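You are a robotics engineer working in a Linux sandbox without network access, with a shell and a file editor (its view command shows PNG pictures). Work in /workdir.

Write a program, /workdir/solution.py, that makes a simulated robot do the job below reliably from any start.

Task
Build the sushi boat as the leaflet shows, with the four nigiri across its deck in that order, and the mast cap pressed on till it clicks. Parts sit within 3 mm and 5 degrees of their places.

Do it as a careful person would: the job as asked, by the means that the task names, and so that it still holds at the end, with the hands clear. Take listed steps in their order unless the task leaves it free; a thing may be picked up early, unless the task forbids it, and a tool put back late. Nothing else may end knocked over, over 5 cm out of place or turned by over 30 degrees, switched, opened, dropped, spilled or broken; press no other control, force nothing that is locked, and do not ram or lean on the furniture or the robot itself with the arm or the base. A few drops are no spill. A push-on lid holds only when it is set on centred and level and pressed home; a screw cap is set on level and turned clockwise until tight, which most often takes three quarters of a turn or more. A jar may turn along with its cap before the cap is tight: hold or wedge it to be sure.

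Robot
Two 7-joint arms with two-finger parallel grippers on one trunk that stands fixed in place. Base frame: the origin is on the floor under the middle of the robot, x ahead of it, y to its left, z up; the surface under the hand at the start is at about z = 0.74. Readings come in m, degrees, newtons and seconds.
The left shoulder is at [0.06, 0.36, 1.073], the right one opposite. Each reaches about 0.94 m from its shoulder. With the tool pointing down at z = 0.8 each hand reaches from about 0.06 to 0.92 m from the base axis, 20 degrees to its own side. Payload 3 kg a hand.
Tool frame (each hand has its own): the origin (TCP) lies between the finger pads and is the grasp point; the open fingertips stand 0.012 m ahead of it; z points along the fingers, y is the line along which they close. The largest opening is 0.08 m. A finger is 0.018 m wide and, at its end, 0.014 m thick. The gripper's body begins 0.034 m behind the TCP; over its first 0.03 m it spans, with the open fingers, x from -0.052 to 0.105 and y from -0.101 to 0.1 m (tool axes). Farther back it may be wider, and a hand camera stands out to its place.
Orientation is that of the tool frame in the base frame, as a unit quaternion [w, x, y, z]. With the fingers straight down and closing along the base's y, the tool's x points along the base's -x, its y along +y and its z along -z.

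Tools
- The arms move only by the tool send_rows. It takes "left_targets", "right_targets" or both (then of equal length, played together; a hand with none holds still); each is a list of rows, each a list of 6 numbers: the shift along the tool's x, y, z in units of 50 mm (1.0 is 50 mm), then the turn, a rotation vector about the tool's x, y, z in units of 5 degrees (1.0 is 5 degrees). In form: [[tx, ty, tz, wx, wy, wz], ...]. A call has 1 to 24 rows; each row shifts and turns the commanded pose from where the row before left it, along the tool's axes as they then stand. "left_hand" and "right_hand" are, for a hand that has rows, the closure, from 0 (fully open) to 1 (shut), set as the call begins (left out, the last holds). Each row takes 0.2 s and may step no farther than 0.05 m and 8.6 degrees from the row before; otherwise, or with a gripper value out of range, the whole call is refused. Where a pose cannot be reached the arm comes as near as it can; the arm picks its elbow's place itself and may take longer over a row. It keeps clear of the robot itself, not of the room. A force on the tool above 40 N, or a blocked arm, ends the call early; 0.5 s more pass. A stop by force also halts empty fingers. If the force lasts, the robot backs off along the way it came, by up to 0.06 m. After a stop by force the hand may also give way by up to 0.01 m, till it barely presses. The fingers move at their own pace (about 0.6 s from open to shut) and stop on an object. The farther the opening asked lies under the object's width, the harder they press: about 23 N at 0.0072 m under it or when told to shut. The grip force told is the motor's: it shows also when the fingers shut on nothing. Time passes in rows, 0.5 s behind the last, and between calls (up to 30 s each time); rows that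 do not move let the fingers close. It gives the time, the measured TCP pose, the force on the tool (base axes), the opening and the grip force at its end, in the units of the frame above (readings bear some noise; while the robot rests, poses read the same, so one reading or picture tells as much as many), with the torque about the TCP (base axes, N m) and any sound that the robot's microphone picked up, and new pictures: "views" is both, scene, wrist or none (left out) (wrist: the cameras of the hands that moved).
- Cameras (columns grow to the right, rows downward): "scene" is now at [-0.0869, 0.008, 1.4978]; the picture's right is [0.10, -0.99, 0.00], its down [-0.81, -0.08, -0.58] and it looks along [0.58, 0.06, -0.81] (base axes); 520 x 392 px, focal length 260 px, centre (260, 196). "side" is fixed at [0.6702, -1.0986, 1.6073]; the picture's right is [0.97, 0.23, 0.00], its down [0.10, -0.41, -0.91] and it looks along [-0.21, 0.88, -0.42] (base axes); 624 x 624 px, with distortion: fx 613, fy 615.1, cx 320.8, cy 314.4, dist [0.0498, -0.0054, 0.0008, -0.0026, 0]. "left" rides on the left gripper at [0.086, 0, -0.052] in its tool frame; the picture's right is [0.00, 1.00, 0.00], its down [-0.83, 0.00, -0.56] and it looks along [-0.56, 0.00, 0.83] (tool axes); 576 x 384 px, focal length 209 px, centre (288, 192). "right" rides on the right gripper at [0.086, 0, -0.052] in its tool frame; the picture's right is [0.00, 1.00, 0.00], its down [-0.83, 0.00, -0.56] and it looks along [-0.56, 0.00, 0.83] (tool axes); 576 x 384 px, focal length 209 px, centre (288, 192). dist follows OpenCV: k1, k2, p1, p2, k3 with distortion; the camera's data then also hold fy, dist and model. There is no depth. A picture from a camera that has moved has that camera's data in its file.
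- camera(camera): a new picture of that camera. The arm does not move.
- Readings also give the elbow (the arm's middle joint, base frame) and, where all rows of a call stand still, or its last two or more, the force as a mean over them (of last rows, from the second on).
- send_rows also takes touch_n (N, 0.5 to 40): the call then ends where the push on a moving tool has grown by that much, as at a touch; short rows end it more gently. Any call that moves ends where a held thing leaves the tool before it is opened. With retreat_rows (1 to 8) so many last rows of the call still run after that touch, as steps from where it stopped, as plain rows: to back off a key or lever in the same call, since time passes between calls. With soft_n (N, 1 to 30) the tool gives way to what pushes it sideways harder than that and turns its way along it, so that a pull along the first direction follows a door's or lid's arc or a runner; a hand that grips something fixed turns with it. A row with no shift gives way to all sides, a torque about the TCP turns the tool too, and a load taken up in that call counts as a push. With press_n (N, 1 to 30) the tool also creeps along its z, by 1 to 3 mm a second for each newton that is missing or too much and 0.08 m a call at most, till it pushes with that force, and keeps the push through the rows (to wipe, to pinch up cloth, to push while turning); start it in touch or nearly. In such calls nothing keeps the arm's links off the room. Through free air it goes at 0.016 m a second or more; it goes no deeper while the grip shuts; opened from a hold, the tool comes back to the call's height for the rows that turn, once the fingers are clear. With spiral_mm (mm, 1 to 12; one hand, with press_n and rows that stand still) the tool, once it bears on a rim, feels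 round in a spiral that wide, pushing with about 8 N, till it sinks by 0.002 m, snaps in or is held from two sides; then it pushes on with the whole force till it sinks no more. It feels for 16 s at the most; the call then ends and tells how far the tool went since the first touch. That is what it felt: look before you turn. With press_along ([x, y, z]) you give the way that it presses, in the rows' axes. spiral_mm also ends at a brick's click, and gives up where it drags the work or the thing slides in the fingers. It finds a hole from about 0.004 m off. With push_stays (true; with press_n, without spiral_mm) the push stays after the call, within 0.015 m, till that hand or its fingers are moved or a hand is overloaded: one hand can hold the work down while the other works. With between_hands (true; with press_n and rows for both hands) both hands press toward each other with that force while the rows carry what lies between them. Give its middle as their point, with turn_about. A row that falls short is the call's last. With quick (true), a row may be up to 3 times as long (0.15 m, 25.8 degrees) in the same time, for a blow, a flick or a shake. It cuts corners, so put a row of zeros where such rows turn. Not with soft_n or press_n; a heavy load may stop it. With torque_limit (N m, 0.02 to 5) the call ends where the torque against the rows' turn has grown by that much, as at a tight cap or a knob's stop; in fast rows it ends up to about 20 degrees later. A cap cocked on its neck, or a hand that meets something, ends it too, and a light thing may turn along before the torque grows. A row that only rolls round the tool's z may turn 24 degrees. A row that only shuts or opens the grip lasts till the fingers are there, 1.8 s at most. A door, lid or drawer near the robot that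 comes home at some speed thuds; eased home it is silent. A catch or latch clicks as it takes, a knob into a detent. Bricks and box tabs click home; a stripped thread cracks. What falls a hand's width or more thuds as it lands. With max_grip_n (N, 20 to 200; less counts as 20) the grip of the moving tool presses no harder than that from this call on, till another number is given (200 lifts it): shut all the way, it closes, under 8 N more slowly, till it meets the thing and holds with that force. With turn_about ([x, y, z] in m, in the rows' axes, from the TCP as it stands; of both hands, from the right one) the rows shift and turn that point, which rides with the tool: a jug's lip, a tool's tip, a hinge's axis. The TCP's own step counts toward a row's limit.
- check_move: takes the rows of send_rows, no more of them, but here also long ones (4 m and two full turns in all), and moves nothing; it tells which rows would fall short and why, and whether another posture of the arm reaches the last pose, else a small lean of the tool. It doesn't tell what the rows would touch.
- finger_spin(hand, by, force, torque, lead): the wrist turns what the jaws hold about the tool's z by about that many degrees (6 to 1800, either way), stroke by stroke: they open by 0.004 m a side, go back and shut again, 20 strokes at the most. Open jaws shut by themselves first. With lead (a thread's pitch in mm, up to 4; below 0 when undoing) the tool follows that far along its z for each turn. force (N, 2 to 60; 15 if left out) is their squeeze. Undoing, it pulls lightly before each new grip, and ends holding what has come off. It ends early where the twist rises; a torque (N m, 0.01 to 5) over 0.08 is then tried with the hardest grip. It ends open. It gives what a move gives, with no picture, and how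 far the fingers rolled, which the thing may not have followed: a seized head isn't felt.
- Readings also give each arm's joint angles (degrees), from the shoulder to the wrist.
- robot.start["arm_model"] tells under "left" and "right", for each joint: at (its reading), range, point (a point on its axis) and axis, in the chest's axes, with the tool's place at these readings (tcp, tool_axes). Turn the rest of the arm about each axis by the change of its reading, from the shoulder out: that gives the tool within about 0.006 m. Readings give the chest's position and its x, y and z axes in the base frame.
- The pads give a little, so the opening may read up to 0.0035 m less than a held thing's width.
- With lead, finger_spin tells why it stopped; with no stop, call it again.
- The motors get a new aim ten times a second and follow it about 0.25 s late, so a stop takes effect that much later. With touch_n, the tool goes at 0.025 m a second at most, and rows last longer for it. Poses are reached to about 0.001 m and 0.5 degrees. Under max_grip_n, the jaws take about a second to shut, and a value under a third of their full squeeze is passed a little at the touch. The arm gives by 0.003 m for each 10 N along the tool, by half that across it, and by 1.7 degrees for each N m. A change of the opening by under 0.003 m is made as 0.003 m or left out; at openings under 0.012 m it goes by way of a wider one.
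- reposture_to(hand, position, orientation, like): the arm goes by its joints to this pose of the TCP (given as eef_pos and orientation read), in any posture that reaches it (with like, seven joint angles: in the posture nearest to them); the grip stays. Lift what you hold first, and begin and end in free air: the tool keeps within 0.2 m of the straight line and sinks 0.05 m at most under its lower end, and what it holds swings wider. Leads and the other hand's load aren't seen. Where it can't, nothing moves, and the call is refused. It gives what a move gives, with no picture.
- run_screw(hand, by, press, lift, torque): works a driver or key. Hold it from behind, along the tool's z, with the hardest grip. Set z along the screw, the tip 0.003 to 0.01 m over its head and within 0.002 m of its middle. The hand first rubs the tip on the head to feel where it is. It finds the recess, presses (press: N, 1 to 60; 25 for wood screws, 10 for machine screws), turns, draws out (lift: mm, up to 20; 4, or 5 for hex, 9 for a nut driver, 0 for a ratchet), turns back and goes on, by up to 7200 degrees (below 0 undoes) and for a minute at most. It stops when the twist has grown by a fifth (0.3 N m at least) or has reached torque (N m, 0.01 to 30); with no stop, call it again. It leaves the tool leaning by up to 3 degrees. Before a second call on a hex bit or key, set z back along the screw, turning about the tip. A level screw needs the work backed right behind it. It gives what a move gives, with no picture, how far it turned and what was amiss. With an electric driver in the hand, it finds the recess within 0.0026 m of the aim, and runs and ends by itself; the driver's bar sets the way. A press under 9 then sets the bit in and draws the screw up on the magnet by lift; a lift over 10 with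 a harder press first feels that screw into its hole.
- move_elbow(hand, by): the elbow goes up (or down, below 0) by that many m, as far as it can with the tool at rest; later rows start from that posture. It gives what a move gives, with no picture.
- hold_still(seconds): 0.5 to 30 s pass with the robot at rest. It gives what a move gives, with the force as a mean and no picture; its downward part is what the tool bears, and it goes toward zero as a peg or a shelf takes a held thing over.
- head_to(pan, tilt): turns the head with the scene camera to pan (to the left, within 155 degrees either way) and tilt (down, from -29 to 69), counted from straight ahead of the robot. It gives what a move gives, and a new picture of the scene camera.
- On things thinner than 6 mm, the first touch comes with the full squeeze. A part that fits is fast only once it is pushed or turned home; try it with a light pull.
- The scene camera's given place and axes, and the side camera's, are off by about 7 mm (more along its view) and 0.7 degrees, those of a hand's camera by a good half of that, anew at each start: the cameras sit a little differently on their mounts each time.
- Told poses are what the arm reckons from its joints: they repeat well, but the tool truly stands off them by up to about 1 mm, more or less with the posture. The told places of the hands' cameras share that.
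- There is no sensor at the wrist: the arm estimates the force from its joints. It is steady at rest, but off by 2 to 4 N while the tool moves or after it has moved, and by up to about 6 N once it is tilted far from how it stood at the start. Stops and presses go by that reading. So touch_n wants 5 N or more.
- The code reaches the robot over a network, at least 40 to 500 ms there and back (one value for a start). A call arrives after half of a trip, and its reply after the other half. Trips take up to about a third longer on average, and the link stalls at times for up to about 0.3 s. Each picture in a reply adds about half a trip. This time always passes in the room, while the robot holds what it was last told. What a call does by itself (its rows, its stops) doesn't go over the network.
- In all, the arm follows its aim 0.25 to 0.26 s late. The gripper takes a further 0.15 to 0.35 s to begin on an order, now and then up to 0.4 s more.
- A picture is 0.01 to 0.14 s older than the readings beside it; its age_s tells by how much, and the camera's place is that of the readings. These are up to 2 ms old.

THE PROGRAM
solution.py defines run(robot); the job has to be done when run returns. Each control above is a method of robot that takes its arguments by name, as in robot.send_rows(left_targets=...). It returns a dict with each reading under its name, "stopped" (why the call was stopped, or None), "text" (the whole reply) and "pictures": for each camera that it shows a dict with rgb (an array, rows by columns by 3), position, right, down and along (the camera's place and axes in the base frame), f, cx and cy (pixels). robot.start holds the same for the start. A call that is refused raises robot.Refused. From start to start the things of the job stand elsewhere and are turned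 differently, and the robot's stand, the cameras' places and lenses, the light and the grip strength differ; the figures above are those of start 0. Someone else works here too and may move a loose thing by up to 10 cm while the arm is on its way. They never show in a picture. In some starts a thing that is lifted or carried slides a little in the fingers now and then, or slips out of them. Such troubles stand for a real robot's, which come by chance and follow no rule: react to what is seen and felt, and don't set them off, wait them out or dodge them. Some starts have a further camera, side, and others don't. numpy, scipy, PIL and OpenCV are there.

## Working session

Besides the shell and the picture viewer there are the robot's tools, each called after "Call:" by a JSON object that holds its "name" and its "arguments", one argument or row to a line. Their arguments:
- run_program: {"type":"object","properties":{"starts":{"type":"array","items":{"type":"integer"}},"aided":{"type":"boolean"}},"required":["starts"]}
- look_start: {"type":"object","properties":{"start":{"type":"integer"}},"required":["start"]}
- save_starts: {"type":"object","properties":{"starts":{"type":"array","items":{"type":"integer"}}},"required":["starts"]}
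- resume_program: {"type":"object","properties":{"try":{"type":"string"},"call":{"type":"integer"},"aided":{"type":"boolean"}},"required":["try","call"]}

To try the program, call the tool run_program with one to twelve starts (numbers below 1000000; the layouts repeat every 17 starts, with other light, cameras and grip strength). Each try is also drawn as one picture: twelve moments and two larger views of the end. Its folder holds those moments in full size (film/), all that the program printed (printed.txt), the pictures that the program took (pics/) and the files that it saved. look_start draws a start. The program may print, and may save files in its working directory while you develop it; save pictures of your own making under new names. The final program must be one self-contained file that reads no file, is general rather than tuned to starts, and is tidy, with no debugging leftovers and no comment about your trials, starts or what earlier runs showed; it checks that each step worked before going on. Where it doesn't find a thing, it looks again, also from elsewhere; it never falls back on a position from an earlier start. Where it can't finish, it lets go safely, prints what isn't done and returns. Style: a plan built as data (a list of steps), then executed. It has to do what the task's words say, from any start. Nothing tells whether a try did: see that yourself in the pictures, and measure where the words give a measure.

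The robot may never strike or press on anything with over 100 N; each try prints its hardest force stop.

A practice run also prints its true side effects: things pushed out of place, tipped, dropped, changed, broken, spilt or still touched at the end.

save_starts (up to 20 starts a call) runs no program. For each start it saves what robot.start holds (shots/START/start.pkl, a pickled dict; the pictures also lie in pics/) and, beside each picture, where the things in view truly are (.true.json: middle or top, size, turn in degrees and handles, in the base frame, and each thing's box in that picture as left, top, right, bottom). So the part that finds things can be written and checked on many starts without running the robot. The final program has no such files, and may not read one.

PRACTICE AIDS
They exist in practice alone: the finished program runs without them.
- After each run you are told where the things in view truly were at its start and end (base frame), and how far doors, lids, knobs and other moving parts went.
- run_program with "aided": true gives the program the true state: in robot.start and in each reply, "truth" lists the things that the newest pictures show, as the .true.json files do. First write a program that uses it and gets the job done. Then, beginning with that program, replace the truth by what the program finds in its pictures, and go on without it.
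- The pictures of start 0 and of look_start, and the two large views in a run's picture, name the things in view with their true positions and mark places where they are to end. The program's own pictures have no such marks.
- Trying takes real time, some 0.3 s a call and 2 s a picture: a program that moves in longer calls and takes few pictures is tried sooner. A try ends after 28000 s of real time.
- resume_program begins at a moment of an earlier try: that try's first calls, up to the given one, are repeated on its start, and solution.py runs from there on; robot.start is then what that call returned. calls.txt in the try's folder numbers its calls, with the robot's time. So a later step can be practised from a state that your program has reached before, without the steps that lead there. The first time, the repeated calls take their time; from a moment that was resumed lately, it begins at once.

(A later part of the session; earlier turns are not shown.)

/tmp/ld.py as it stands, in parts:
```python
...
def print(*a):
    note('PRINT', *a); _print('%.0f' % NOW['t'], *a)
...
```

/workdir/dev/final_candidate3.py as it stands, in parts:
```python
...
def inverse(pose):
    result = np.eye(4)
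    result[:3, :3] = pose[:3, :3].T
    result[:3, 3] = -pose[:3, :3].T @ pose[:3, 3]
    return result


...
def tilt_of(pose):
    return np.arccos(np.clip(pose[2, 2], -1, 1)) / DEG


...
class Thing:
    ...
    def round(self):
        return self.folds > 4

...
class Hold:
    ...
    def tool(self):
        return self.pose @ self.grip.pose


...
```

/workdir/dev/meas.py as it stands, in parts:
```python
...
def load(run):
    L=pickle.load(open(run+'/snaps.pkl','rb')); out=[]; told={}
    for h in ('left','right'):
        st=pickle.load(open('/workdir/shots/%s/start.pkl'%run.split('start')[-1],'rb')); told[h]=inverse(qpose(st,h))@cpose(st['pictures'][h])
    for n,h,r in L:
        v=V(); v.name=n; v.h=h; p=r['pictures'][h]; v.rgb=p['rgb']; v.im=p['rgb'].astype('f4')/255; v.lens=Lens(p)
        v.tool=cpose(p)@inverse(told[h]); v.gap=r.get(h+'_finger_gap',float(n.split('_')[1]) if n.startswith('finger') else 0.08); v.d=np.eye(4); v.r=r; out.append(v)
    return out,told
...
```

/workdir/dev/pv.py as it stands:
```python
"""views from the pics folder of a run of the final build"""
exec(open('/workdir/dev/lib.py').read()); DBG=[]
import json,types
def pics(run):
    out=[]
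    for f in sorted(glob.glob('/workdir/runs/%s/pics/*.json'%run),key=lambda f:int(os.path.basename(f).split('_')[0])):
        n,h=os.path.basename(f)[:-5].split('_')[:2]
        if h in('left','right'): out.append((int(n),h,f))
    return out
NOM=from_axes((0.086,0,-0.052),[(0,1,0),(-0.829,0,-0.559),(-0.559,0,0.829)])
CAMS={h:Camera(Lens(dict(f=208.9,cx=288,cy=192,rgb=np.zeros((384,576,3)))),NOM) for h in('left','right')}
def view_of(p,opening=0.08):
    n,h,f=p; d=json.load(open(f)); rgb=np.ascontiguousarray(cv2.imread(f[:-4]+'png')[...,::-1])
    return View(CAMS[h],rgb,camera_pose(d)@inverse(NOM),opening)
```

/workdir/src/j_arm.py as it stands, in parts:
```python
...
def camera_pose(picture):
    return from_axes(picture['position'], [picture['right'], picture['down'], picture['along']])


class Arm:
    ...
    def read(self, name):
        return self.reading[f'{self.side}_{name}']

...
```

Call:
{"name": "run_program", "arguments": {
  "starts": [186,188,189,190,191,192,193,194]
}}

```text
start 186: the program ran to its end; ended at 1247 s after 683 calls; force stops 0; side effects: none; picture: runs/050_start186/film.png
truly, at the start (base frame, m): boat hull middle [0.66, 0.058, 0.782], turned -91.0 degrees; bamboo deck middle [0.507, 0.054, 0.754], turned -93.0 degrees; boat cabin middle [0.645, 0.353, 0.763], turned -103.0 degrees; cabin roof middle [0.656, 0.501, 0.756], turned 88.0 degrees; boat railing middle [0.78, -0.374, 0.752], turned -145.0 degrees; boat railing middle [0.455, -0.21, 0.752], turned 108.0 degrees; boat mast middle [0.625, -0.285, 0.834], turned -90.0 degrees; boat sail middle [0.71, -0.247, 0.809], turned -90.0 degrees; tuna nigiri middle [0.523, 0.423, 0.765], turned 35.0 degrees; omelette nigiri middle [0.781, 0.236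, 0.753], turned 4.0 degrees; prawn nigiri middle [0.433, 0.315, 0.753], turned -14.0 degrees; mackerel nigiri middle [0.732, 0.394, 0.753], turned 81.0 degrees; mast cap middle [0.55, -0.321, 0.749], turned -48.0 degrees; sushi slate middle [0.516, 0.405, 0.746], turned -91.0 degrees
truly, at the end (base frame, m): boat hull middle [0.66, 0.058, 0.782], turned -91.0 degrees; bamboo deck middle [0.661, 0.104, 0.794], turned -91.0 degrees; boat cabin middle [0.662, 0.252, 0.815], turned -1.0 degrees; cabin roof middle [0.662, 0.252, 0.846], turned 179.0 degrees; boat railing middle [0.599, 0.104, 0.804], turned -91.0 degrees; boat railing middle [0.722, 0.103, 0.804], turned 89.0 degrees; boat mast middle [0.658, -0.056, 0.87], turned -91.0 degrees; boat sail middle [0.659, -0.057, 0.903], turned -91.0 degrees; tuna nigiri middle [0.66, 0.174, 0.805], turned 89.0 degrees; omelette nigiri middle [0.661, 0.127, 0.805], turned 89.0 degrees; prawn nigiri middle [0.66, 0.081, 0.805], turned -91.0 degrees; mackerel nigiri middle [0.659, 0.035, 0.805], turned -91.0 degrees; mast cap middle [0.658, -0.056, 0.965], turned 124.0 degrees; sushi slate middle [0.516, 0.405, 0.746], turned -91.0 degrees

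start 188: the program ran to its end; ended at 1309 s after 715 calls; force stops 0; side effects: none; picture: runs/050_start188/film.png
truly, at the start (base frame, m): boat hull middle [0.557, 0.006, 0.782], turned -89.0 degrees; bamboo deck middle [0.379, -0.004, 0.754], turned -87.0 degrees; boat cabin middle [0.543, 0.298, 0.763], turned -140.0 degrees; cabin roof middle [0.445, 0.477, 0.756], turned 3.0 degrees; boat railing middle [0.487, -0.403, 0.752], turned -176.0 degrees; boat railing middle [0.395, -0.258, 0.752], turned -84.0 degrees; boat mast middle [0.525, -0.335, 0.834], turned -90.0 degrees; boat sail middle [0.61, -0.297, 0.809], turned -90.0 degrees; tuna nigiri middle [0.513, 0.484, 0.753], turned -160.0 degrees; omelette nigiri middle [0.371, 0.304, 0.765], turned 102.0 degrees; prawn nigiri middle [0.339, 0.441, 0.753], turned -103.0 degrees; mackerel nigiri middle [0.648, 0.378, 0.753], turned 49.0 degrees; mast cap middle [0.67, -0.373, 0.749], turned -160.0 degrees; sushi slate middle [0.413, 0.283, 0.746], turned -89.0 degrees; sushi boat leaflet middle [0.838, 0.042, 0.873], turned -91.0 degrees
truly, at the end (base frame, m): boat hull middle [0.557, 0.006, 0.782], turned -89.0 degrees; bamboo deck middle [0.556, 0.053, 0.794], turned 91.0 degrees; boat cabin middle [0.554, 0.201, 0.815], turned 91.0 degrees; cabin roof middle [0.554, 0.201, 0.846], turned 91.0 degrees; boat railing middle [0.495, 0.051, 0.804], turned 91.0 degrees; boat railing middle [0.618, 0.054, 0.804], turned -88.0 degrees; boat mast middle [0.56, -0.108, 0.87], turned -89.0 degrees; boat sail middle [0.561, -0.108, 0.903], turned -89.0 degrees; tuna nigiri middle [0.554, 0.122, 0.805], turned -88.0 degrees; omelette nigiri middle [0.556, 0.075, 0.805], turned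 91.0 degrees; prawn nigiri middle [0.557, 0.029, 0.805], turned 91.0 degrees; mackerel nigiri middle [0.558, -0.016, 0.805], turned -89.0 degrees; mast cap middle [0.56, -0.108, 0.965], turned -7.0 degrees; sushi slate middle [0.413, 0.283, 0.746], turned -89.0 degrees

start 189: the program ran to its end; ended at 1281 s after 736 calls; force stops 0; side effects: none; picture: runs/050_start189/film.png
truly, at the start (base frame, m): boat hull middle [0.605, 0.024, 0.782], turned -90.0 degrees; bamboo deck middle [0.458, -0.065, 0.754], turned -90.0 degrees; boat cabin middle [0.571, 0.301, 0.763], turned 154.0 degrees; cabin roof middle [0.597, 0.471, 0.756], turned 114.0 degrees; boat railing middle [0.376, -0.298, 0.752], turned 92.0 degrees; boat railing middle [0.482, -0.296, 0.752], turned 82.0 degrees; boat mast middle [0.575, -0.335, 0.834], turned -90.0 degrees; boat sail middle [0.66, -0.297, 0.809], turned -90.0 degrees; tuna nigiri middle [0.641, 0.39, 0.753], turned 1.0 degrees; omelette nigiri middle [0.393, 0.44, 0.753], turned -70.0 degrees; prawn nigiri middle [0.393, 0.254, 0.753], turned 176.0 degrees; mackerel nigiri middle [0.664, 0.3, 0.753], turned -16.0 degrees; mast cap middle [0.765, -0.254, 0.749], turned 61.0 degrees; sushi slate middle [0.46, 0.3, 0.746], turned -90.0 degrees; sushi boat leaflet middle [0.897, 0.031, 0.873], turned -95.0 degrees
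truly, at the end (base frame, m): boat hull middle [0.605, 0.024, 0.782], turned -90.0 degrees; bamboo deck middle [0.605, 0.07, 0.794], turned -90.0 degrees; boat cabin middle [0.605, 0.218, 0.815], turned -90.0 degrees; cabin roof middle [0.606, 0.218, 0.846], turned 90.0 degrees; boat railing middle [0.544, 0.07, 0.804], turned 90.0 degrees; boat railing middle [0.667, 0.071, 0.804], turned 90.0 degrees; boat mast middle [0.605, -0.09, 0.87], turned -90.0 degrees; boat sail middle [0.605, -0.09, 0.903], turned -90.0 degrees; tuna nigiri middle [0.606, 0.139, 0.805], turned -90.0 degrees; omelette nigiri middle [0.605, 0.093, 0.805], turned -90.0 degrees; prawn nigiri middle [0.605, 0.047, 0.805], turned 90.0 degrees; mackerel nigiri middle [0.605, 0.001, 0.805], turned -90.0 degrees; mast cap middle [0.605, -0.09, 0.965], turned 80.0 degrees; sushi slate middle [0.46, 0.3, 0.746], turned -90.0 degrees

start 190: the program ran to its end; ended at 1681 s after 899 calls; force stops 0; side effects: none; picture: runs/050_start190/film.png
truly, at the start (base frame, m): boat hull middle [0.573, 0.102, 0.782], turned -87.0 degrees; bamboo deck middle [0.415, 0.094, 0.754], turned -93.0 degrees; boat cabin middle [0.535, 0.434, 0.763], turned 68.0 degrees; cabin roof middle [0.566, 0.584, 0.756], turned 101.0 degrees; boat railing middle [0.334, -0.179, 0.752], turned -95.0 degrees; boat railing middle [0.443, -0.124, 0.752], turned -102.0 degrees; boat mast middle [0.525, -0.235, 0.834], turned -90.0 degrees; boat sail middle [0.61, -0.197, 0.809], turned -90.0 degrees; tuna nigiri middle [0.416, 0.559, 0.753], turned -83.0 degrees; omelette nigiri middle [0.639, 0.437, 0.753], turned -18.0 degrees; prawn nigiri middle [0.376, 0.362, 0.765], turned -20.0 degrees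; mackerel nigiri middle [0.64, 0.512, 0.753], turned 120.0 degrees; mast cap middle [0.705, -0.161, 0.749], turned 54.0 degrees; sushi slate middle [0.388, 0.406, 0.746], turned -94.0 degrees
truly, at the end (base frame, m): boat hull middle [0.573, 0.103, 0.782], turned -86.0 degrees; bamboo deck middle [0.57, 0.149, 0.794], turned 94.0 degrees; boat cabin middle [0.56, 0.296, 0.815], turned -177.0 degrees; cabin roof middle [0.56, 0.297, 0.846], turned -177.0 degrees; boat railing middle [0.632, 0.152, 0.804], turned -86.0 degrees; boat railing middle [0.508, 0.145, 0.804], turned -86.0 degrees; boat mast middle [0.58, -0.011, 0.87], turned -86.0 degrees; boat sail middle [0.58, -0.011, 0.903], turned -86.0 degrees; tuna nigiri middle [0.565, 0.217, 0.805], turned -86.0 degrees; omelette nigiri middle [0.568, 0.172, 0.805], turned -86.0 degrees; prawn nigiri middle [0.572, 0.125, 0.805], turned -86.0 degrees; mackerel nigiri middle [0.574, 0.081, 0.805], turned 94.0 degrees; mast cap middle [0.58, -0.011, 0.965], turned 93.0 degrees; sushi slate middle [0.388, 0.406, 0.746], turned -94.0 degrees
Setback: stopped (left hand): the held thing left the tool; the commanded pose is now the measured one
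Setback: the omelette has slipped

start 191: the program ran to its end; ended at 1394 s after 703 calls; force stops 0; side effects: none; picture: runs/050_start191/film.png
truly, at the start (base frame, m): boat hull middle [0.636, 0.089, 0.782], turned -93.0 degrees; bamboo deck middle [0.434, 0.07, 0.754], turned -83.0 degrees; boat cabin middle [0.557, 0.577, 0.763], turned -139.0 degrees; cabin roof middle [0.601, 0.37, 0.756], turned -103.0 degrees; boat railing middle [0.5, -0.167, 0.752], turned 100.0 degrees; boat railing middle [0.44, -0.234, 0.752], turned 96.0 degrees; boat mast middle [0.575, -0.285, 0.834], turned -90.0 degrees; boat sail middle [0.66, -0.247, 0.809], turned -90.0 degrees; tuna nigiri middle [0.677, 0.496, 0.753], turned -172.0 degrees; omelette nigiri middle [0.706, 0.379, 0.753], turned 63.0 degrees; prawn nigiri middle [0.465, 0.206, 0.753], turned -100.0 degrees; mackerel nigiri middle [0.458, 0.335, 0.765], turned -6.0 degrees; mast cap middle [0.459, -0.407, 0.749], turned -180.0 degrees; sushi slate middle [0.462, 0.351, 0.746], turned -85.0 degrees; sushi boat leaflet middle [0.906, 0.128, 0.873], turned -88.0 degrees
truly, at the end (base frame, m): boat hull middle [0.636, 0.089, 0.782], turned -93.0 degrees; bamboo deck middle [0.638, 0.135, 0.794], turned -93.0 degrees; boat cabin middle [0.645, 0.283, 0.815], turned 177.0 degrees; cabin roof middle [0.645, 0.283, 0.846], turned -3.0 degrees; boat railing middle [0.577, 0.137, 0.804], turned 87.0 degrees; boat railing middle [0.7, 0.133, 0.804], turned 87.0 degrees; boat mast middle [0.63, -0.025, 0.87], turned -93.0 degrees; boat sail middle [0.631, -0.025, 0.903], turned -93.0 degrees; tuna nigiri middle [0.642, 0.204, 0.805], turned 88.0 degrees; omelette nigiri middle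 [0.639, 0.158, 0.805], turned 87.0 degrees; prawn nigiri middle [0.637, 0.112, 0.805], turned -93.0 degrees; mackerel nigiri middle [0.635, 0.066, 0.805], turned -92.0 degrees; mast cap middle [0.63, -0.025, 0.965], turned -36.0 degrees; sushi slate middle [0.462, 0.351, 0.746], turned -85.0 degrees

start 192: the program ran to its end; ended at 3010 s after 1697 calls; force stops 0; side effects: sb prawn broken; picture: runs/050_start192/film.png
truly, at the start (base frame, m): boat hull middle [0.624, -0.015, 0.782], turned -84.0 degrees; bamboo deck middle [0.442, -0.02, 0.754], turned -90.0 degrees; boat cabin middle [0.476, 0.426, 0.763], turned -113.0 degrees; cabin roof middle [0.627, 0.317, 0.756], turned 95.0 degrees; boat railing middle [0.413, -0.302, 0.752], turned -54.0 degrees; boat railing middle [0.371, -0.083, 0.752], turned 87.0 degrees; boat mast middle [0.575, -0.385, 0.834], turned -90.0 degrees; boat sail middle [0.66, -0.347, 0.809], turned -90.0 degrees; tuna nigiri middle [0.58, 0.253, 0.753], turned -91.0 degrees; omelette nigiri middle [0.457, 0.269, 0.765], turned -176.0 degrees; mackerel nigiri middle [0.667, 0.401, 0.753], turned 179.0 degrees; mast cap middle [0.505, -0.399, 0.749], turned 41.0 degrees; sushi slate middle [0.434, 0.227, 0.746], turned -93.0 degrees
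truly, at the end (base frame, m): boat hull middle [0.624, -0.015, 0.782], turned -84.0 degrees; bamboo deck middle [0.618, 0.031, 0.794], turned -84.0 degrees; boat cabin middle [0.602, 0.178, 0.815], turned -84.0 degrees; cabin roof middle [0.602, 0.179, 0.846], turned 6.0 degrees; boat railing middle [0.557, 0.025, 0.804], turned 97.0 degrees; boat railing middle [0.68, 0.038, 0.804], turned 96.0 degrees; boat mast middle [0.575, -0.385, 0.834], turned -90.0 degrees; boat sail middle [0.66, -0.347, 0.809], turned -90.0 degrees; tuna nigiri middle [0.611, 0.099, 0.805], turned 96.0 degrees; omelette nigiri middle [0.615, 0.055, 0.805], turned -83.0 degrees; prawn nigiri middle [0.378, -0.022, 0.753], turned -89.0 degrees; mackerel nigiri middle [0.667, 0.401, 0.753], turned 179.0 degrees; mast cap middle [0.505, -0.399, 0.749], turned 41.0 degrees; sushi slate middle [0.434, 0.227, 0.746], turned -93.0 degrees
Setback: stopped in row 2 (right hand): the held thing left the tool; the commanded pose is now the measured one
Setback: missed the prawn
Setback: missed the prawn
Setback: missed the prawn
Setback: missed the prawn
Setback: missed the prawn
Setback: missed the prawn
Setback: missed the prawn
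Setback: missed the prawn
Setback: found no free way
Setback: missed the prawn
Setback: missed the prawn
Setback: missed the prawn
Setback: missed the prawn
Setback: missed the prawn
Setback: missed the prawn
Setback: found no free way
Setback: missed the prawn
Setback: missed the prawn
Setback: missed the prawn
Setback: missed the prawn
Setback: missed the prawn
Stopped: missed the prawn. Not done: build in prawn, build in mackerel, build in mast, build in sail, build in cap, press home cap, inspect parts

start 193: the program ran to its end; ended at 1365 s after 787 calls; force stops 0; side effects: none; picture: runs/050_start193/film.png
truly, at the start (base frame, m): boat hull middle [0.607, -0.034, 0.782], turned -93.0 degrees; bamboo deck middle [0.446, -0.011, 0.754], turned -86.0 degrees; boat cabin middle [0.687, 0.36, 0.763], turned 136.0 degrees; cabin roof middle [0.604, 0.269, 0.756], turned -74.0 degrees; boat railing middle [0.407, -0.296, 0.752], turned -105.0 degrees; boat railing middle [0.477, -0.305, 0.752], turned -78.0 degrees; boat mast middle [0.575, -0.385, 0.834], turned -90.0 degrees; boat sail middle [0.66, -0.347, 0.809], turned -90.0 degrees; tuna nigiri middle [0.395, 0.165, 0.76], turned 102.0 degrees; omelette nigiri middle [0.434, 0.371, 0.763], turned 161.0 degrees; prawn nigiri middle [0.381, 0.273, 0.753], turned 6.0 degrees; mackerel nigiri middle [0.614, 0.44, 0.753], turned 94.0 degrees; mast cap middle [0.729, -0.105, 0.749], turned -156.0 degrees; sushi slate middle [0.445, 0.248, 0.746], turned -82.0 degrees
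truly, at the end (base frame, m): boat hull middle [0.607, -0.034, 0.782], turned -93.0 degrees; bamboo deck middle [0.609, 0.012, 0.794], turned -93.0 degrees; boat cabin middle [0.616, 0.16, 0.815], turned -2.0 degrees; cabin roof middle [0.616, 0.16, 0.846], turned 178.0 degrees; boat railing middle [0.548, 0.014, 0.804], turned -93.0 degrees; boat railing middle [0.671, 0.008, 0.804], turned 87.0 degrees; boat mast middle [0.602, -0.148, 0.87], turned 177.0 degrees; boat sail middle [0.602, -0.148, 0.903], turned -93.0 degrees; tuna nigiri middle [0.613, 0.08, 0.805], turned 87.0 degrees; omelette nigiri middle [0.611, 0.035, 0.805], turned 87.0 degrees; prawn nigiri middle [0.608, -0.011, 0.805], turned -92.0 degrees; mackerel nigiri middle [0.606, -0.057, 0.805], turned -93.0 degrees; mast cap middle [0.602, -0.148, 0.965], turned -163.0 degrees; sushi slate middle [0.445, 0.248, 0.746], turned -82.0 degrees

start 194: the program ran to its end; ended at 2156 s after 1129 calls; force stops 0; side effects: none; picture: runs/050_start194/film.png
truly, at the start (base frame, m): boat hull middle [0.592, 0.037, 0.782], turned -95.0 degrees; bamboo deck middle [0.394, 0.028, 0.754], turned -89.0 degrees; boat cabin middle [0.712, 0.322, 0.763], turned 161.0 degrees; cabin roof middle [0.554, 0.405, 0.756], turned -81.0 degrees; boat railing middle [0.388, -0.2, 0.752], turned 94.0 degrees; boat railing middle [0.528, -0.424, 0.752], turned -133.0 degrees; boat mast middle [0.525, -0.335, 0.834], turned -90.0 degrees; boat sail middle [0.61, -0.297, 0.809], turned -90.0 degrees; tuna nigiri middle [0.579, 0.495, 0.753], turned -65.0 degrees; omelette nigiri middle [0.395, 0.384, 0.765], turned -79.0 degrees; prawn nigiri middle [0.401, 0.464, 0.753], turned 57.0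 degrees; mackerel nigiri middle [0.356, 0.234, 0.753], turned -150.0 degrees; mast cap middle [0.57, -0.225, 0.749], turned 80.0 degrees; sushi slate middle [0.412, 0.299, 0.746], turned -79.0 degrees; sushi boat leaflet middle [0.848, 0.056, 0.873], turned -92.0 degrees
truly, at the end (base frame, m): boat hull middle [0.592, 0.037, 0.782], turned -95.0 degrees; bamboo deck middle [0.595, 0.084, 0.794], turned -95.0 degrees; boat cabin middle [0.608, 0.231, 0.815], turned -5.0 degrees; cabin roof middle [0.608, 0.23, 0.846], turned -95.0 degrees; boat railing middle [0.657, 0.079, 0.804], turned 85.0 degrees; boat railing middle [0.534, 0.088, 0.804], turned -95.0 degrees; boat mast middle [0.582, -0.076, 0.87], turned -95.0 degrees; boat sail middle [0.583, -0.076, 0.903], turned -95.0 degrees; tuna nigiri middle [0.602, 0.153, 0.805], turned -95.0 degrees; omelette nigiri middle [0.597, 0.107, 0.805], turned -95.0 degrees; prawn nigiri middle [0.593, 0.062, 0.805], turned -94.0 degrees; mackerel nigiri middle [0.589, 0.016, 0.805], turned -94.0 degrees; mast cap middle [0.582, -0.076, 0.965], turned -166.0 degrees; sushi slate middle [0.412, 0.299, 0.746], turned -79.0 degrees
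Setback: the sail did not go home
Setback: stopped in row 8 (right hand): the held thing left the tool; the commanded pose is now the measured one
```

```bash
cd /workdir; export OMP_NUM_THREADS=1 OPENBLAS_NUM_THREADS=1; cat > dev/q39.py <<'E'
exec(open('/workdir/dev/pv.py').read())
P=pics(sys.argv[1]); a,b=map(int,sys.argv[2:4])
for p in P:
    if a<p[0]<b:
        d=json.load(open(p[2])); tool=camera_pose(d)@inverse(NOM); print(p[0],p[1][0],*(tool[:3,3]*1000).round().astype(int),'L%.0f'%(180-tilt_of(tool)),end=' | ')
E
python dev/q39.py 050_start192 400 640; echo; grep -n -A14 "def squeeze_gently" src/j_arm.py | head -9
```

```text
402 l 570 145 884 L10 | 404 l 639 153 884 L10 | 406 l 610 100 864 L10 | 412 l 411 231 840 L0 | 414 l 405 300 840 L0 | 416 l 458 268 821 L0 | 419 l 458 270 795 L0 | 431 l 458 269 769 L0 | 433 l 457 269 794 L0 | 437 l 656 9 854 L0 | 439 l 587 1 854 L0 | 441 l 616 55 834 L0 | 445 l 616 54 825 L1 | 453 l 616 54 818 L1 | 461 l 656 9 886 L0 | 463 l 587 1 886 L0 | 465 l 616 55 866 L0 | 471 l 410 254 832 L25 | 473 l 397 186 832 L25 | 476 l 355 229 812 L25 | 479 l 355 229 783 L26 | 540 r 409 255 830 L25 | 542 r 398 186 830 L25 | 544 r 354 229 810 L25 | 550 r 355 226 782 L25 | 601 r 410 253 831 L15 | 603 r 400 184 831 L15 | 605 r 355 226 811 L15 | 611 r 356 229 783 L15 | 
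113:    def squeeze_gently(self, width, opening):
114-        """The jaws bite hard on a thing that is much wider than asked, so each try asks just a little less."""
115-        for depth in np.arange(-0.3, 5.5, 0.3):
116-            self.set_fingers(width - depth * MM)
117-            if self.feels(1.1):
118-                return
119-            self.set_fingers(opening)
120-
121-    def press(self, force, rows=10):
```

```bash
cd /workdir; md5sum solution.py; ls runs | tail -12; cat runs/050_start192/printed.txt | head -60; ls runs/050_start192; ls runs/050_start192/pics | tr '\n' ' ' | head -c 3000
```

```text
1838c8756b2b7b388bfcd41d7010f543  solution.py
049_start182
049_start183
049_start184
049_start185
050_start186
050_start188
050_start189
050_start190
050_start191
050_start192
050_start193
050_start194
Setback: stopped in row 2 (right hand): the held thing left the tool; the commanded pose is now the measured one
Setback: missed the prawn
Setback: missed the prawn
Setback: missed the prawn
Setback: missed the prawn
Setback: missed the prawn
Setback: missed the prawn
Setback: missed the prawn
Setback: missed the prawn
Setback: found no free way
Setback: missed the prawn
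Setback: missed the prawn
Setback: missed the prawn
Setback: missed the prawn
Setback: missed the prawn
Setback: missed the prawn
Setback: found no free way
Setback: missed the prawn
Setback: missed the prawn
Setback: missed the prawn
Setback: missed the prawn
Setback: missed the prawn
Stopped: missed the prawn. Not done: build in prawn, build in mackerel, build in mast, build in sail, build in cap, press home cap, inspect parts
calls.txt
film
film.png
pics
printed.txt
solution.py
000_left.json 000_left.png 000_right.json 000_right.png 000_scene.json 000_scene.png 000_side.json 000_side.png 006_left.json 006_left.png 010_left.json 010_left.png 013_left.json 013_left.png 017_left.json 017_left.png 022_left.json 022_left.png 025_left.json 025_left.png 032_right.json 032_right.png 036_right.json 036_right.png 040_right.json 040_right.png 043_right.json 043_right.png 047_right.json 047_right.png 051_right.json 051_right.png 057_right.json 057_right.png 059_right.json 059_right.png 062_right.json 062_right.png 068_right.json 068_right.png 072_right.json 072_right.png 074_right.json 074_right.png 076_right.json 076_right.png 083_right.json 083_right.png 086_right.json 086_right.png 090_right.json 090_right.png 098_left.json 098_left.png 1011_right.json 1011_right.png 1013_right.json 1013_right.png 1015_right.json 1015_right.png 101_left.json 101_left.png 1020_right.json 1020_right.png 103_left.json 103_left.png 1070_right.json 1070_right.png 1072_right.json 1072_right.png 1075_right.json 1075_right.png 1080_right.json 1080_right.png 109_left.json 109_left.png 112_left.json 112_left.png 1132_right.json 1132_right.png 1134_right.json 1134_right.png 1136_right.json 1136_right.png 1141_right.json 1141_right.png 114_left.json 114_left.png 1193_right.json 1193_right.png 1195_right.json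 1195_right.png 1197_right.json 1197_right.png 119_left.json 119_left.png 1202_right.json 1202_right.png 121_left.json 121_left.png 123_left.json 123_left.png 1252_right.json 1252_right.png 1254_right.json 1254_right.png 1256_right.json 1256_right.png 1259_right.json 1259_right.png 128_left.json 128_left.png 130_left.json 130_left.png 1318_left.json 1318_left.png 1321_left.json 1321_left.png 1324_left.json 1324_left.png 136_left.json 136_left.png 1381_left.json 1381_left.png 1383_left.json 1383_left.png 1385_left.json 1385_left.png 1390_left.json 1390_left.png 140_left.json 140_left.png 143_left.json 143_left.png 1448_right.json 1448_right.png 1450_right.json 1450_right.png 1452_right.json 1452_right.png 1457_right.json 1457_right.png 145_left.json 145_left.png 1499_right.json 1499_right.png 1501_right.json 1501_right.png 1506_right.json 1506_right.png 150_left.json 150_left.png 1520_left.json 1520_left.png 1522_left.json 1522_left.png 1524_left.json 1524_left.png 1529_left.json 1529_left.png 152_left.json 152_left.png 154_left.json 154_left.png 1578_left.json 1578_left.png 1580_left.json 1580_left.png 1582_left.json 1582_left.png 1588_left.json 1588_left.png 158_left.json 158_left.png 161_left.json 161_left.png 163_left.json 163_left.png 1645_right.json 1645_right.png 1647_right.json 1647_right.png 1649_right.json 1649_right.png 1653_right.json 1653_right.png 168_left.json 168_left.png 170_left.json 170_left.png 1713_left.json 1713_left.png 1715_left.json 1715_left.png 1717_left.json 1717_left.png 1722_left.json 1722_left.png 172_left.json 172_left.png 174_left.json 174_left.png 176_left.json 176_left.png 182_left.json 182_left.png 186_left.json 186_lef
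```

```bash
cd /workdir; cat src/j_arm.py; cat src/k_kit.py
```

```text
# ---------------------------------------------------------------- moving an arm

ROW_UNITS = np.repeat([0.05, 5 * DEG], 3)
STILL = [0.0] * 6
FULLY_OPEN = 0.08
TIGHT, ROOMY = -2 * MM, 15 * MM  # margins, beyond the hand's own of 3 mm, for going straight up and for swinging
RELAXED = np.array([-10, 0, 120, 0, 70]) * DEG  # the inner joints, with the hand high up and pointing down


def rows_along(poses):
    return [(to_vector(inverse(a) @ b) / ROW_UNITS).tolist() for a, b in zip(poses, poses[1:])]


def camera_pose(picture):
    return from_axes(picture['position'], [picture['right'], picture['down'], picture['along']])


class Arm:
    def __init__(self, robot, side):
        self.robot, self.side, self.reading = robot, side, robot.start
        start = robot.start
        self.chain = Chain(start['arm_model'][side], from_axes(start['chest position'], start['chest axes']))
        picture = start['pictures'][side]
        self.camera = Camera(Lens(picture), inverse(self.pose) @ camera_pose(picture))
        self.outward = 1 if side == 'left' else -1
        self.home = shift(0.38, 0.5 * self.outward, 1.08) @ POINT_DOWN
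        self.aim, self.sounds, self.stalls, self.gripped = self.pose, '', 0, 0
        self.load = self.taken = self.leave = None  # what it holds, how it took that and how it is to leave it

    def read(self, name):
        return self.reading[f'{self.side}_{name}']

    @property
    def pose(self):
        pose = shift(*self.read('eef_pos'))
        pose[:3, :3] = Rotation.from_quat(np.roll(self.read('orientation'), -1)).as_matrix()
        return pose

    @property
    def joints(self):
        return np.array(self.read('joint angles')) * DEG

    @property
    def opening(self):
        return self.read('finger_gap')

    @property
    def at_home(self):
        return apart(self.aim, self.home)[0] < 0.02

    def feels(self, force=0.35):
        """Whether the fingers press on something with this force (N); a doubtful reading is taken again."""
        readings = [self.read('finger_force')]
        while len(readings) < 4 and abs(np.mean(readings) - force) < 0.7:
            self.send([STILL])
            readings.append(self.read('finger_force'))
        return self.opening > 3 * MM and np.mean(readings) > force

    def take_picture(self):
        if self.side not in self.reading.get('pictures', {}):
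            self.send([STILL], views='wrist')
        picture = self.reading['pictures'][self.side]
        tool = camera_pose(picture) @ inverse(self.camera.nominal)
        tool[:3, 3] = self.pose[:3, 3]
        return View(self.camera, picture['rgb'], tool, self.opening)

    def send(self, rows, **options):
        """Plays the rows and tells why they were stopped, if they were."""
        for first in range(0, len(rows), 24):
            try:
                self.reading = self.robot.send_rows(**{f'{self.side}_targets': rows[first:first + 24]}, **options)
            except self.robot.Refused as refusal:
                self.aim = self.pose
                raise Setback(refusal) from refusal
            self.sounds += str(self.reading.get('heard') or '')
            if self.reading['stopped']:
                break
        return self.reading['stopped']

    def move(self, goal, stride=0.03, touch=None, rest=2):
        """Goes in a straight line. Tells whether it got there: with touch (N) it ends at a touch instead."""
        rows = rows_along(line(self.aim, goal, stride, 6)) + [STILL] * rest
        stopped = self.send(rows, **({'touch_n': touch} if touch else {}))
        if stopped and 'as much as was asked' in stopped:
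            fine = line(self.aim, goal, 0.2 * MM, 6)
            self.aim = min(fine, key=lambda pose: np.linalg.norm((pose - self.pose)[:3, 3]))
            return False
        self.aim = self.pose if stopped else goal
        if stopped:
            raise Setback(stopped)
        return True

    def settle(self, goal):
        """Goes to a pose in free air. The arm ignores tiny steps, so each try comes in from a little way off."""
        aside = raised(goal, 3 * MM) @ turn('z', 1.2)
        for _ in range(3):
            rows = rows_along(line(self.aim, aside, 0.005, 6)) + [STILL, *rows_along([aside, goal]), STILL]
            stopped = self.send(rows, touch_n=15)
            self.aim = self.pose
            distance, angle = apart(self.pose, goal)
            if stopped or distance > 6 * MM or angle > 3:
                raise Setback(stopped or 'the arm fell short')
            if distance < 0.6 * MM and angle < 0.2:
                break

    def set_fingers(self, opening):
        closure = float(np.clip(1 - opening / FULLY_OPEN, 0, 1))
        if self.send([STILL] * 4, **{f'{self.side}_hand': closure}):
            self.aim = self.pose

    def squeeze_gently(self, width, opening):
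        """The jaws bite hard on a thing that is much wider than asked, so each try asks just a little less."""
        for depth in np.arange(-0.3, 5.5, 0.3):
            self.set_fingers(width - depth * MM)
            if self.feels(1.1):
                return
            self.set_fingers(opening)

    def press(self, force, rows=10):
        """Pushes along the fingers with this force (N)."""
        start = self.aim
        self.send([STILL] * rows, press_n=force)
        sunk = (inverse(start) @ self.pose)[2, 3] + 0.55 * MM * abs(self.read('contact_force')[2])
        self.aim = start @ shift(z=sunk)

    def clearance(self, pose, obstacles, opening=None, margin=3):
        hand = hand_shape(round((self.opening if opening is None else opening) / MM), margin)
        return hand.clearance(pose, obstacles)

    def links_clear(self, joints, obstacles):
        """Whether forearm and wrist keep off the other arm's column, the table and the obstacles in these postures."""
        tools, points, axes = self.chain.forward(joints)
        elbow, wrist, knuckle = points[:, 3], points[:, 4], tools[:, :3, 3] - 0.21 * tools[:, :3, 2]
        bulge, column = wrist - 0.075 * self.outward * axes[:, 5], self.chain.points[0] * [1, -1, 1]
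        if np.linalg.norm((np.vstack([wrist, knuckle, tools[:, :3, 3]]) - column)[:, :2], axis=1).min() < 0.21:
            return False
        for centres, radius in ((wrist, 0.105), (np.vstack([bulge, (elbow + 3 * bulge) / 4]), 0.07),
                                (np.vstack([(elbow + wrist) / 2, (elbow + 3 * wrist) / 4, knuckle]), 0.08)):
            bottom = centres[:, 2].min() - radius
            if bottom < TABLE or (cKDTree(centres).query(obstacles[obstacles[:, 2] > bottom][::3])[0] < radius).any():
                return False
        return True

    def strains(self, tools, obstacles):
        """The strain of having the tool at each of these poses; inf where it can't be there."""
        postures, strains = self.chain.postures(tools)
        free = [self.links_clear(posture, obstacles) and self.clearance(tool, obstacles) > 0.02
                for tool, posture in zip(tools, postures)]
        return np.where(free, strains, np.inf)

    def body(self):
        """Points on the hand and on what it holds."""
        clouds = [hand_shape(round(self.opening / MM), 0).skin.points]
        clouds += [apply(self.load.pose, self.load.shape.skin.points)] if self.load else []
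        return apply(self.pose, np.vstack(clouds))

    def passes(self, poses, obstacles, margin):
        """Whether the hand and its load keep the margin from the obstacles at all these poses."""
        return all(self.clearance(pose, obstacles) > margin and
                   (not self.load or self.load.shape.clearance(pose @ self.load.pose, obstacles) > margin)
                   for pose in poses)

    def legs(self, start, end, depth=3):
        """Postures to pass on the way between two, so that the tool stays near the straight line."""
        path = np.linspace(start, end, 13)
        tools = self.chain.forward(path)[0]
        straight = np.linspace(tools[0, :3, 3], tools[-1, :3, 3], 13)
        stray = tools[:, :3, 3] - straight
        if depth and (stray[:, 2].min() < -0.015 or np.abs(stray).max() > 0.08):
            middle, reached = self.chain.solve((shift(*-stray[6]) @ tools[6])[None], path[6:7], relax=0, rounds=15)
            if reached[0]:
                return self.legs(start, middle[0], depth - 1) + self.legs(middle[0], end, depth - 1)
        return [end]

    def can_step(self, goal, obstacles):
        """Whether the goal is close by, with a straight way to it that is free."""
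        distance, angle = apart(self.aim, goal)
        if distance > 0.13 or angle > 25:
            return False
        posture, reached = self.chain.solve(goal[None], [self.joints], relax=0, rounds=15)
        return (reached[0] and self.links_clear(posture, obstacles)
                and self.passes(line(self.aim, goal, 0.008, 4)[1:], obstacles, 0.005))

    def can_reach(self, goal, obstacles):
        """Whether the arm gets to the goal with ease, and has room there."""
        if self.can_step(goal, obstacles):
            return True
        easy = self.passes([goal], obstacles, 6 * MM) and self.chain.postures([goal])[1][0] < 4
        return easy and any(self.routes(goal, obstacles))

    def ladder(self, pose, posture, obstacles):
        """Poses from this one straight up, as far as the arm can go, each with its posture."""
        poses = np.array([raised(pose, rise) for rise in np.arange(0.0125, max(0.06, 1.16 - pose[2, 3]), 0.0125)])
        postures, reached = self.chain.solve(poses, [posture] * len(poses), relax=0, rounds=15)
        free = [good and self.passes([above], obstacles, TIGHT) for above, good in zip(poses, reached)]
        rungs = [(pose, posture), *zip(poses, postures)][:1 + [*free, False].index(False)]
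        return [rung for rung in rungs[:-1] if self.passes(rung[:1], obstacles, ROOMY)][::2] + rungs[-1:]

    def routes(self, goal, obstacles):
        """Free ways to the goal, the simplest first: each is a pose to rise to and the postures to swing through."""
        (posture,), (strain,) = self.chain.postures([goal])
        if not (np.isfinite(strain) and self.links_clear(posture, obstacles) and self.passes([goal], obstacles, TIGHT)):
            return
        ups, downs = self.ladder(self.aim, self.joints, obstacles), self.ladder(goal, posture, obstacles)
        heights = [np.array([pose[2, 3] for pose, _ in rungs]) for rungs in (ups, downs)]
        pairs = dict.fromkeys(tuple(np.abs(own - level).argmin() for own in heights)
                              for level in np.sort(np.hstack(heights)))
        for by_hub, (up, down) in itertools.product((False, True), pairs):
            (risen, start), (_, end) = ups[up], downs[down]
            hub = np.r_[start[0] + end[0], 2 * RELAXED, start[6] + end[6]] / 2
            postures = self.legs(start, hub) + self.legs(hub, end) if by_hub else self.legs(start, end)
            path = np.vstack([np.linspace(a, b, 2 + int(np.abs(b - a).max() / (2.5 * DEG)))
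                              for a, b in zip([start] + postures, postures)])
            if self.passes(self.chain.forward(path)[0], obstacles, ROOMY) and self.links_clear(path, obstacles):
                yield risen, postures

    def swing(self, posture, splits=2):
        """Goes to a posture by the joints; a swing that is refused is tried in halves."""
        pose = self.chain.forward(posture)[0][0]
        orientation = np.roll(Rotation.from_matrix(pose[:3, :3]).as_quat(), 1)
        try:
            self.reading = self.robot.reposture_to(hand=self.side, position=pose[:3, 3].tolist(),
                                                   orientation=orientation.tolist(), like=(posture / DEG).tolist())
        except self.robot.Refused:
            if not splits:
                self.chain.shunned.append(posture)
                raise
            self.swing((self.joints + posture) / 2, splits - 1)
            return self.swing(posture, splits - 1)
        self.aim = self.pose if self.reading['stopped'] else pose
        if self.reading['stopped']:
            raise Setback(self.reading['stopped'])

    def travel(self, goal, obstacles):
        """Rises as far as it must, swings over to the goal and comes down to it."""
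        if self.can_step(goal, obstacles):
            return self.move(goal)
        for _ in range(3):
            risen, postures = next(self.routes(goal, obstacles), (None, None))
            if postures is None:
                break
            if risen[2, 3] > self.aim[2, 3] + MM:
                self.move(risen, rest=0)
            try:
                for posture in postures:
                    self.swing(posture)
            except self.robot.Refused:
                self.move(raised(self.aim, np.clip(1.15 - self.aim[2, 3], 0, 0.04)))
                continue
            return self.move(goal)
        raise Setback('found no free way')


# ---------------------------------------------------------------- the kit

NIGIRI = ('tuna', 'omelette', 'prawn', 'mackerel')
RAILINGS = ('railing', 'other railing')
SAIL_ON_STAND = shift(-8 * MM, 45 * MM, 26 * MM)
MAST_IN_STAND = shift(30 * MM, -40 * MM, 4 * MM)
STAND_DEPTH = 24


@dataclass(eq=False)
class Grip:
    """The tool's pose in the frame of a thing, and the thing's width between the fingers."""
    pose: np.ndarray
    width: float
    cost: float = 0
    final: bool = True  # good for building the thing in, not just for moving it


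def grips(point, width, leans=(0,), roll=0, yaw=0, short=0, twist=0, cost=0, final=True):
    """Grips on a point (mm): from above but for a roll and a lean to either side, and stopping short by some mm."""
    above = shift(*np.multiply(point, MM)) @ turn('x', roll) @ turn('z', yaw)
    tool = POINT_DOWN @ turn('z', twist) @ shift(z=-short * MM)
    return [Grip(above @ turn('y', lean) @ tool, width * MM, cost, final)
            for lean in sorted({*leans, *np.negative(leans)})]


def railing_grips():
    places = ((0, 22, 0), (0, 28, 1), (-35, 24, 2), (35, 24, 2), (-72, 30, 2), (72, 30, 2))
    choices = [grip for x, z, cost in places
               for grip in grips((x, 0, z), 12, (0, 15, 30), cost=cost, final=abs(x) < 50)]
    for x, yaw in itertools.product((-70, -35, 35, 70), (0, 180)):
        choices += grips((x, 0, 12.5), 25, roll=90, yaw=yaw, short=7.5, cost=abs(x) / 35, final=False)
    for x in (-70, -35, 35, 70):
        choices += grips((x, 0, 2), 12, [165], cost=abs(x) / 35, final=False)
    return choices


def cabin_grips():
    return (grips((0, 0, 27), 44, (0, 15, 30)) + grips((0, 0, 25), 44, (38, 52, 60), short=7, cost=3)
            + grips((0, 0, 21), 44, (75, 90, 128, 142, 160, 180), short=7, cost=3, final=False))


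def roof_grips():
    return (grips((0, 0, 13.3), 54) + grips((0, 0, 15), 54, [15], cost=4)
            + grips((-14, 0, 13.3), 54, cost=2) + grips((14, 0, 13.3), 54, cost=2)
            + grips((0, 0, 5), 54, (130, 150, 180), cost=2, final=False))


def sail_grips():
    """Lying flat, the sail is too wide for the fingers except at the tips of its spars."""
    choices = grips((0, 0, 83), 14, (0, 15))
    for x, z, yaw in itertools.product((-52.8, -52, 52, 52.8), (4.15, 81.85), (0, 180)):
        choices += grips((x, 0, z), 8.3, roll=90, yaw=yaw, short=6.5, cost=abs(x) - 50, final=False)
    return choices


def nigiri_grips():
    ends = (0, 0, 16.3)
    choices = grips(ends, 60, (0, 10, 20), short=1) + grips(ends, 60, (0, 10, 20, 30), short=5, cost=1.5)
    choices += grips(ends, 60, (35, 45, 55), short=5, cost=2)
    choices += grips(ends, 60, (45, 55, 65, 75, 90), short=8, final=False)
    choices += grips(ends, 60, (125, 135, 145, 165, 180), short=8, cost=2, final=False)
    for y, short in itertools.product((0, -10, 10), (0, 6)):
        choices += grips((0, y, 21), 27, (0, 20, 40), yaw=90, short=short, cost=abs(y) / 4 + short / 6, final=False)
    return choices


def cap_grips():
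    middle = (0, 0, 14)
    choices = grips(middle, 18.4, (0, 90), short=5.5) + grips(middle, 18.4, (75, 105), short=6.5, cost=1)
    choices += grips(middle, 18.4, (45, 60), short=7.5, cost=2)
    for twist, z in itertools.product((-60, -30, 0, 30, 60, 90), (9, 14, 19)):
        choices += grips((0, 0, z), 27 if twist else 18.4, (60, 75, 90, 105, 120), short=7, twist=twist,
                         cost=1 + abs(twist) / 30 + abs(z - 14) / 5, final=False)
    return choices


def make_things():
    upright, on_side, on_face, upside_down = np.eye(4), turn('y', 90), turn('x', 90), turn('y', 180)
    things = [
        Thing('hull', hull_shape(), sharpness=0.15),  # till the cameras are calibrated
        Thing('leaflet', leaflet_shape(), sharpness=0.55),
        Thing('slate', slate_shape(), folds=2),
        Thing('stand', stand_shape()),
        Thing('deck', deck_shape(), folds=2, rests=[upright],
              grips=grips((100.3, 0, 26), 7.8, yaw=90) + grips((100.3, 0, 26), 7.8, yaw=-90)),
        *(Thing(name, railing_shape(), folds=2, rests=[upright], falls=[upside_down, on_face],
                grips=railing_grips()) for name in RAILINGS),
        Thing('cabin', cabin_shape(), folds=4, rests=[upright], falls=[upside_down, turn('y', 153.4), on_side],
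              grips=cabin_grips()),
        Thing('roof', roof_shape(), folds=4, rests=[upright], falls=[turn('y', 139)], grips=roof_grips()),
        *(Thing(name, nigiri_shape(name), folds=2, rests=[upright, on_side], falls=[upside_down], soft=True,
                grips=nigiri_grips()) for name in NIGIRI),
        Thing('mast', mast_shape(), folds=4, rests=[turn('y', 88)], hangs=True, sharpness=0.3,
              grips=grips((0, 0, 158), 8, (0, 15)) + grips((0, 0, 110), 8, (60, 75, 90), short=4.5, cost=7)),
        Thing('sail', sail_shape(), folds=2, falls=[upright, on_face], hangs=True, grips=sail_grips()),
        Thing('cap', cap_shape(), folds=72, rests=[turn('y', 85), upright], grips=cap_grips(), sharpness=0.17),
    ]
    return {thing.name: thing for thing in things}
```

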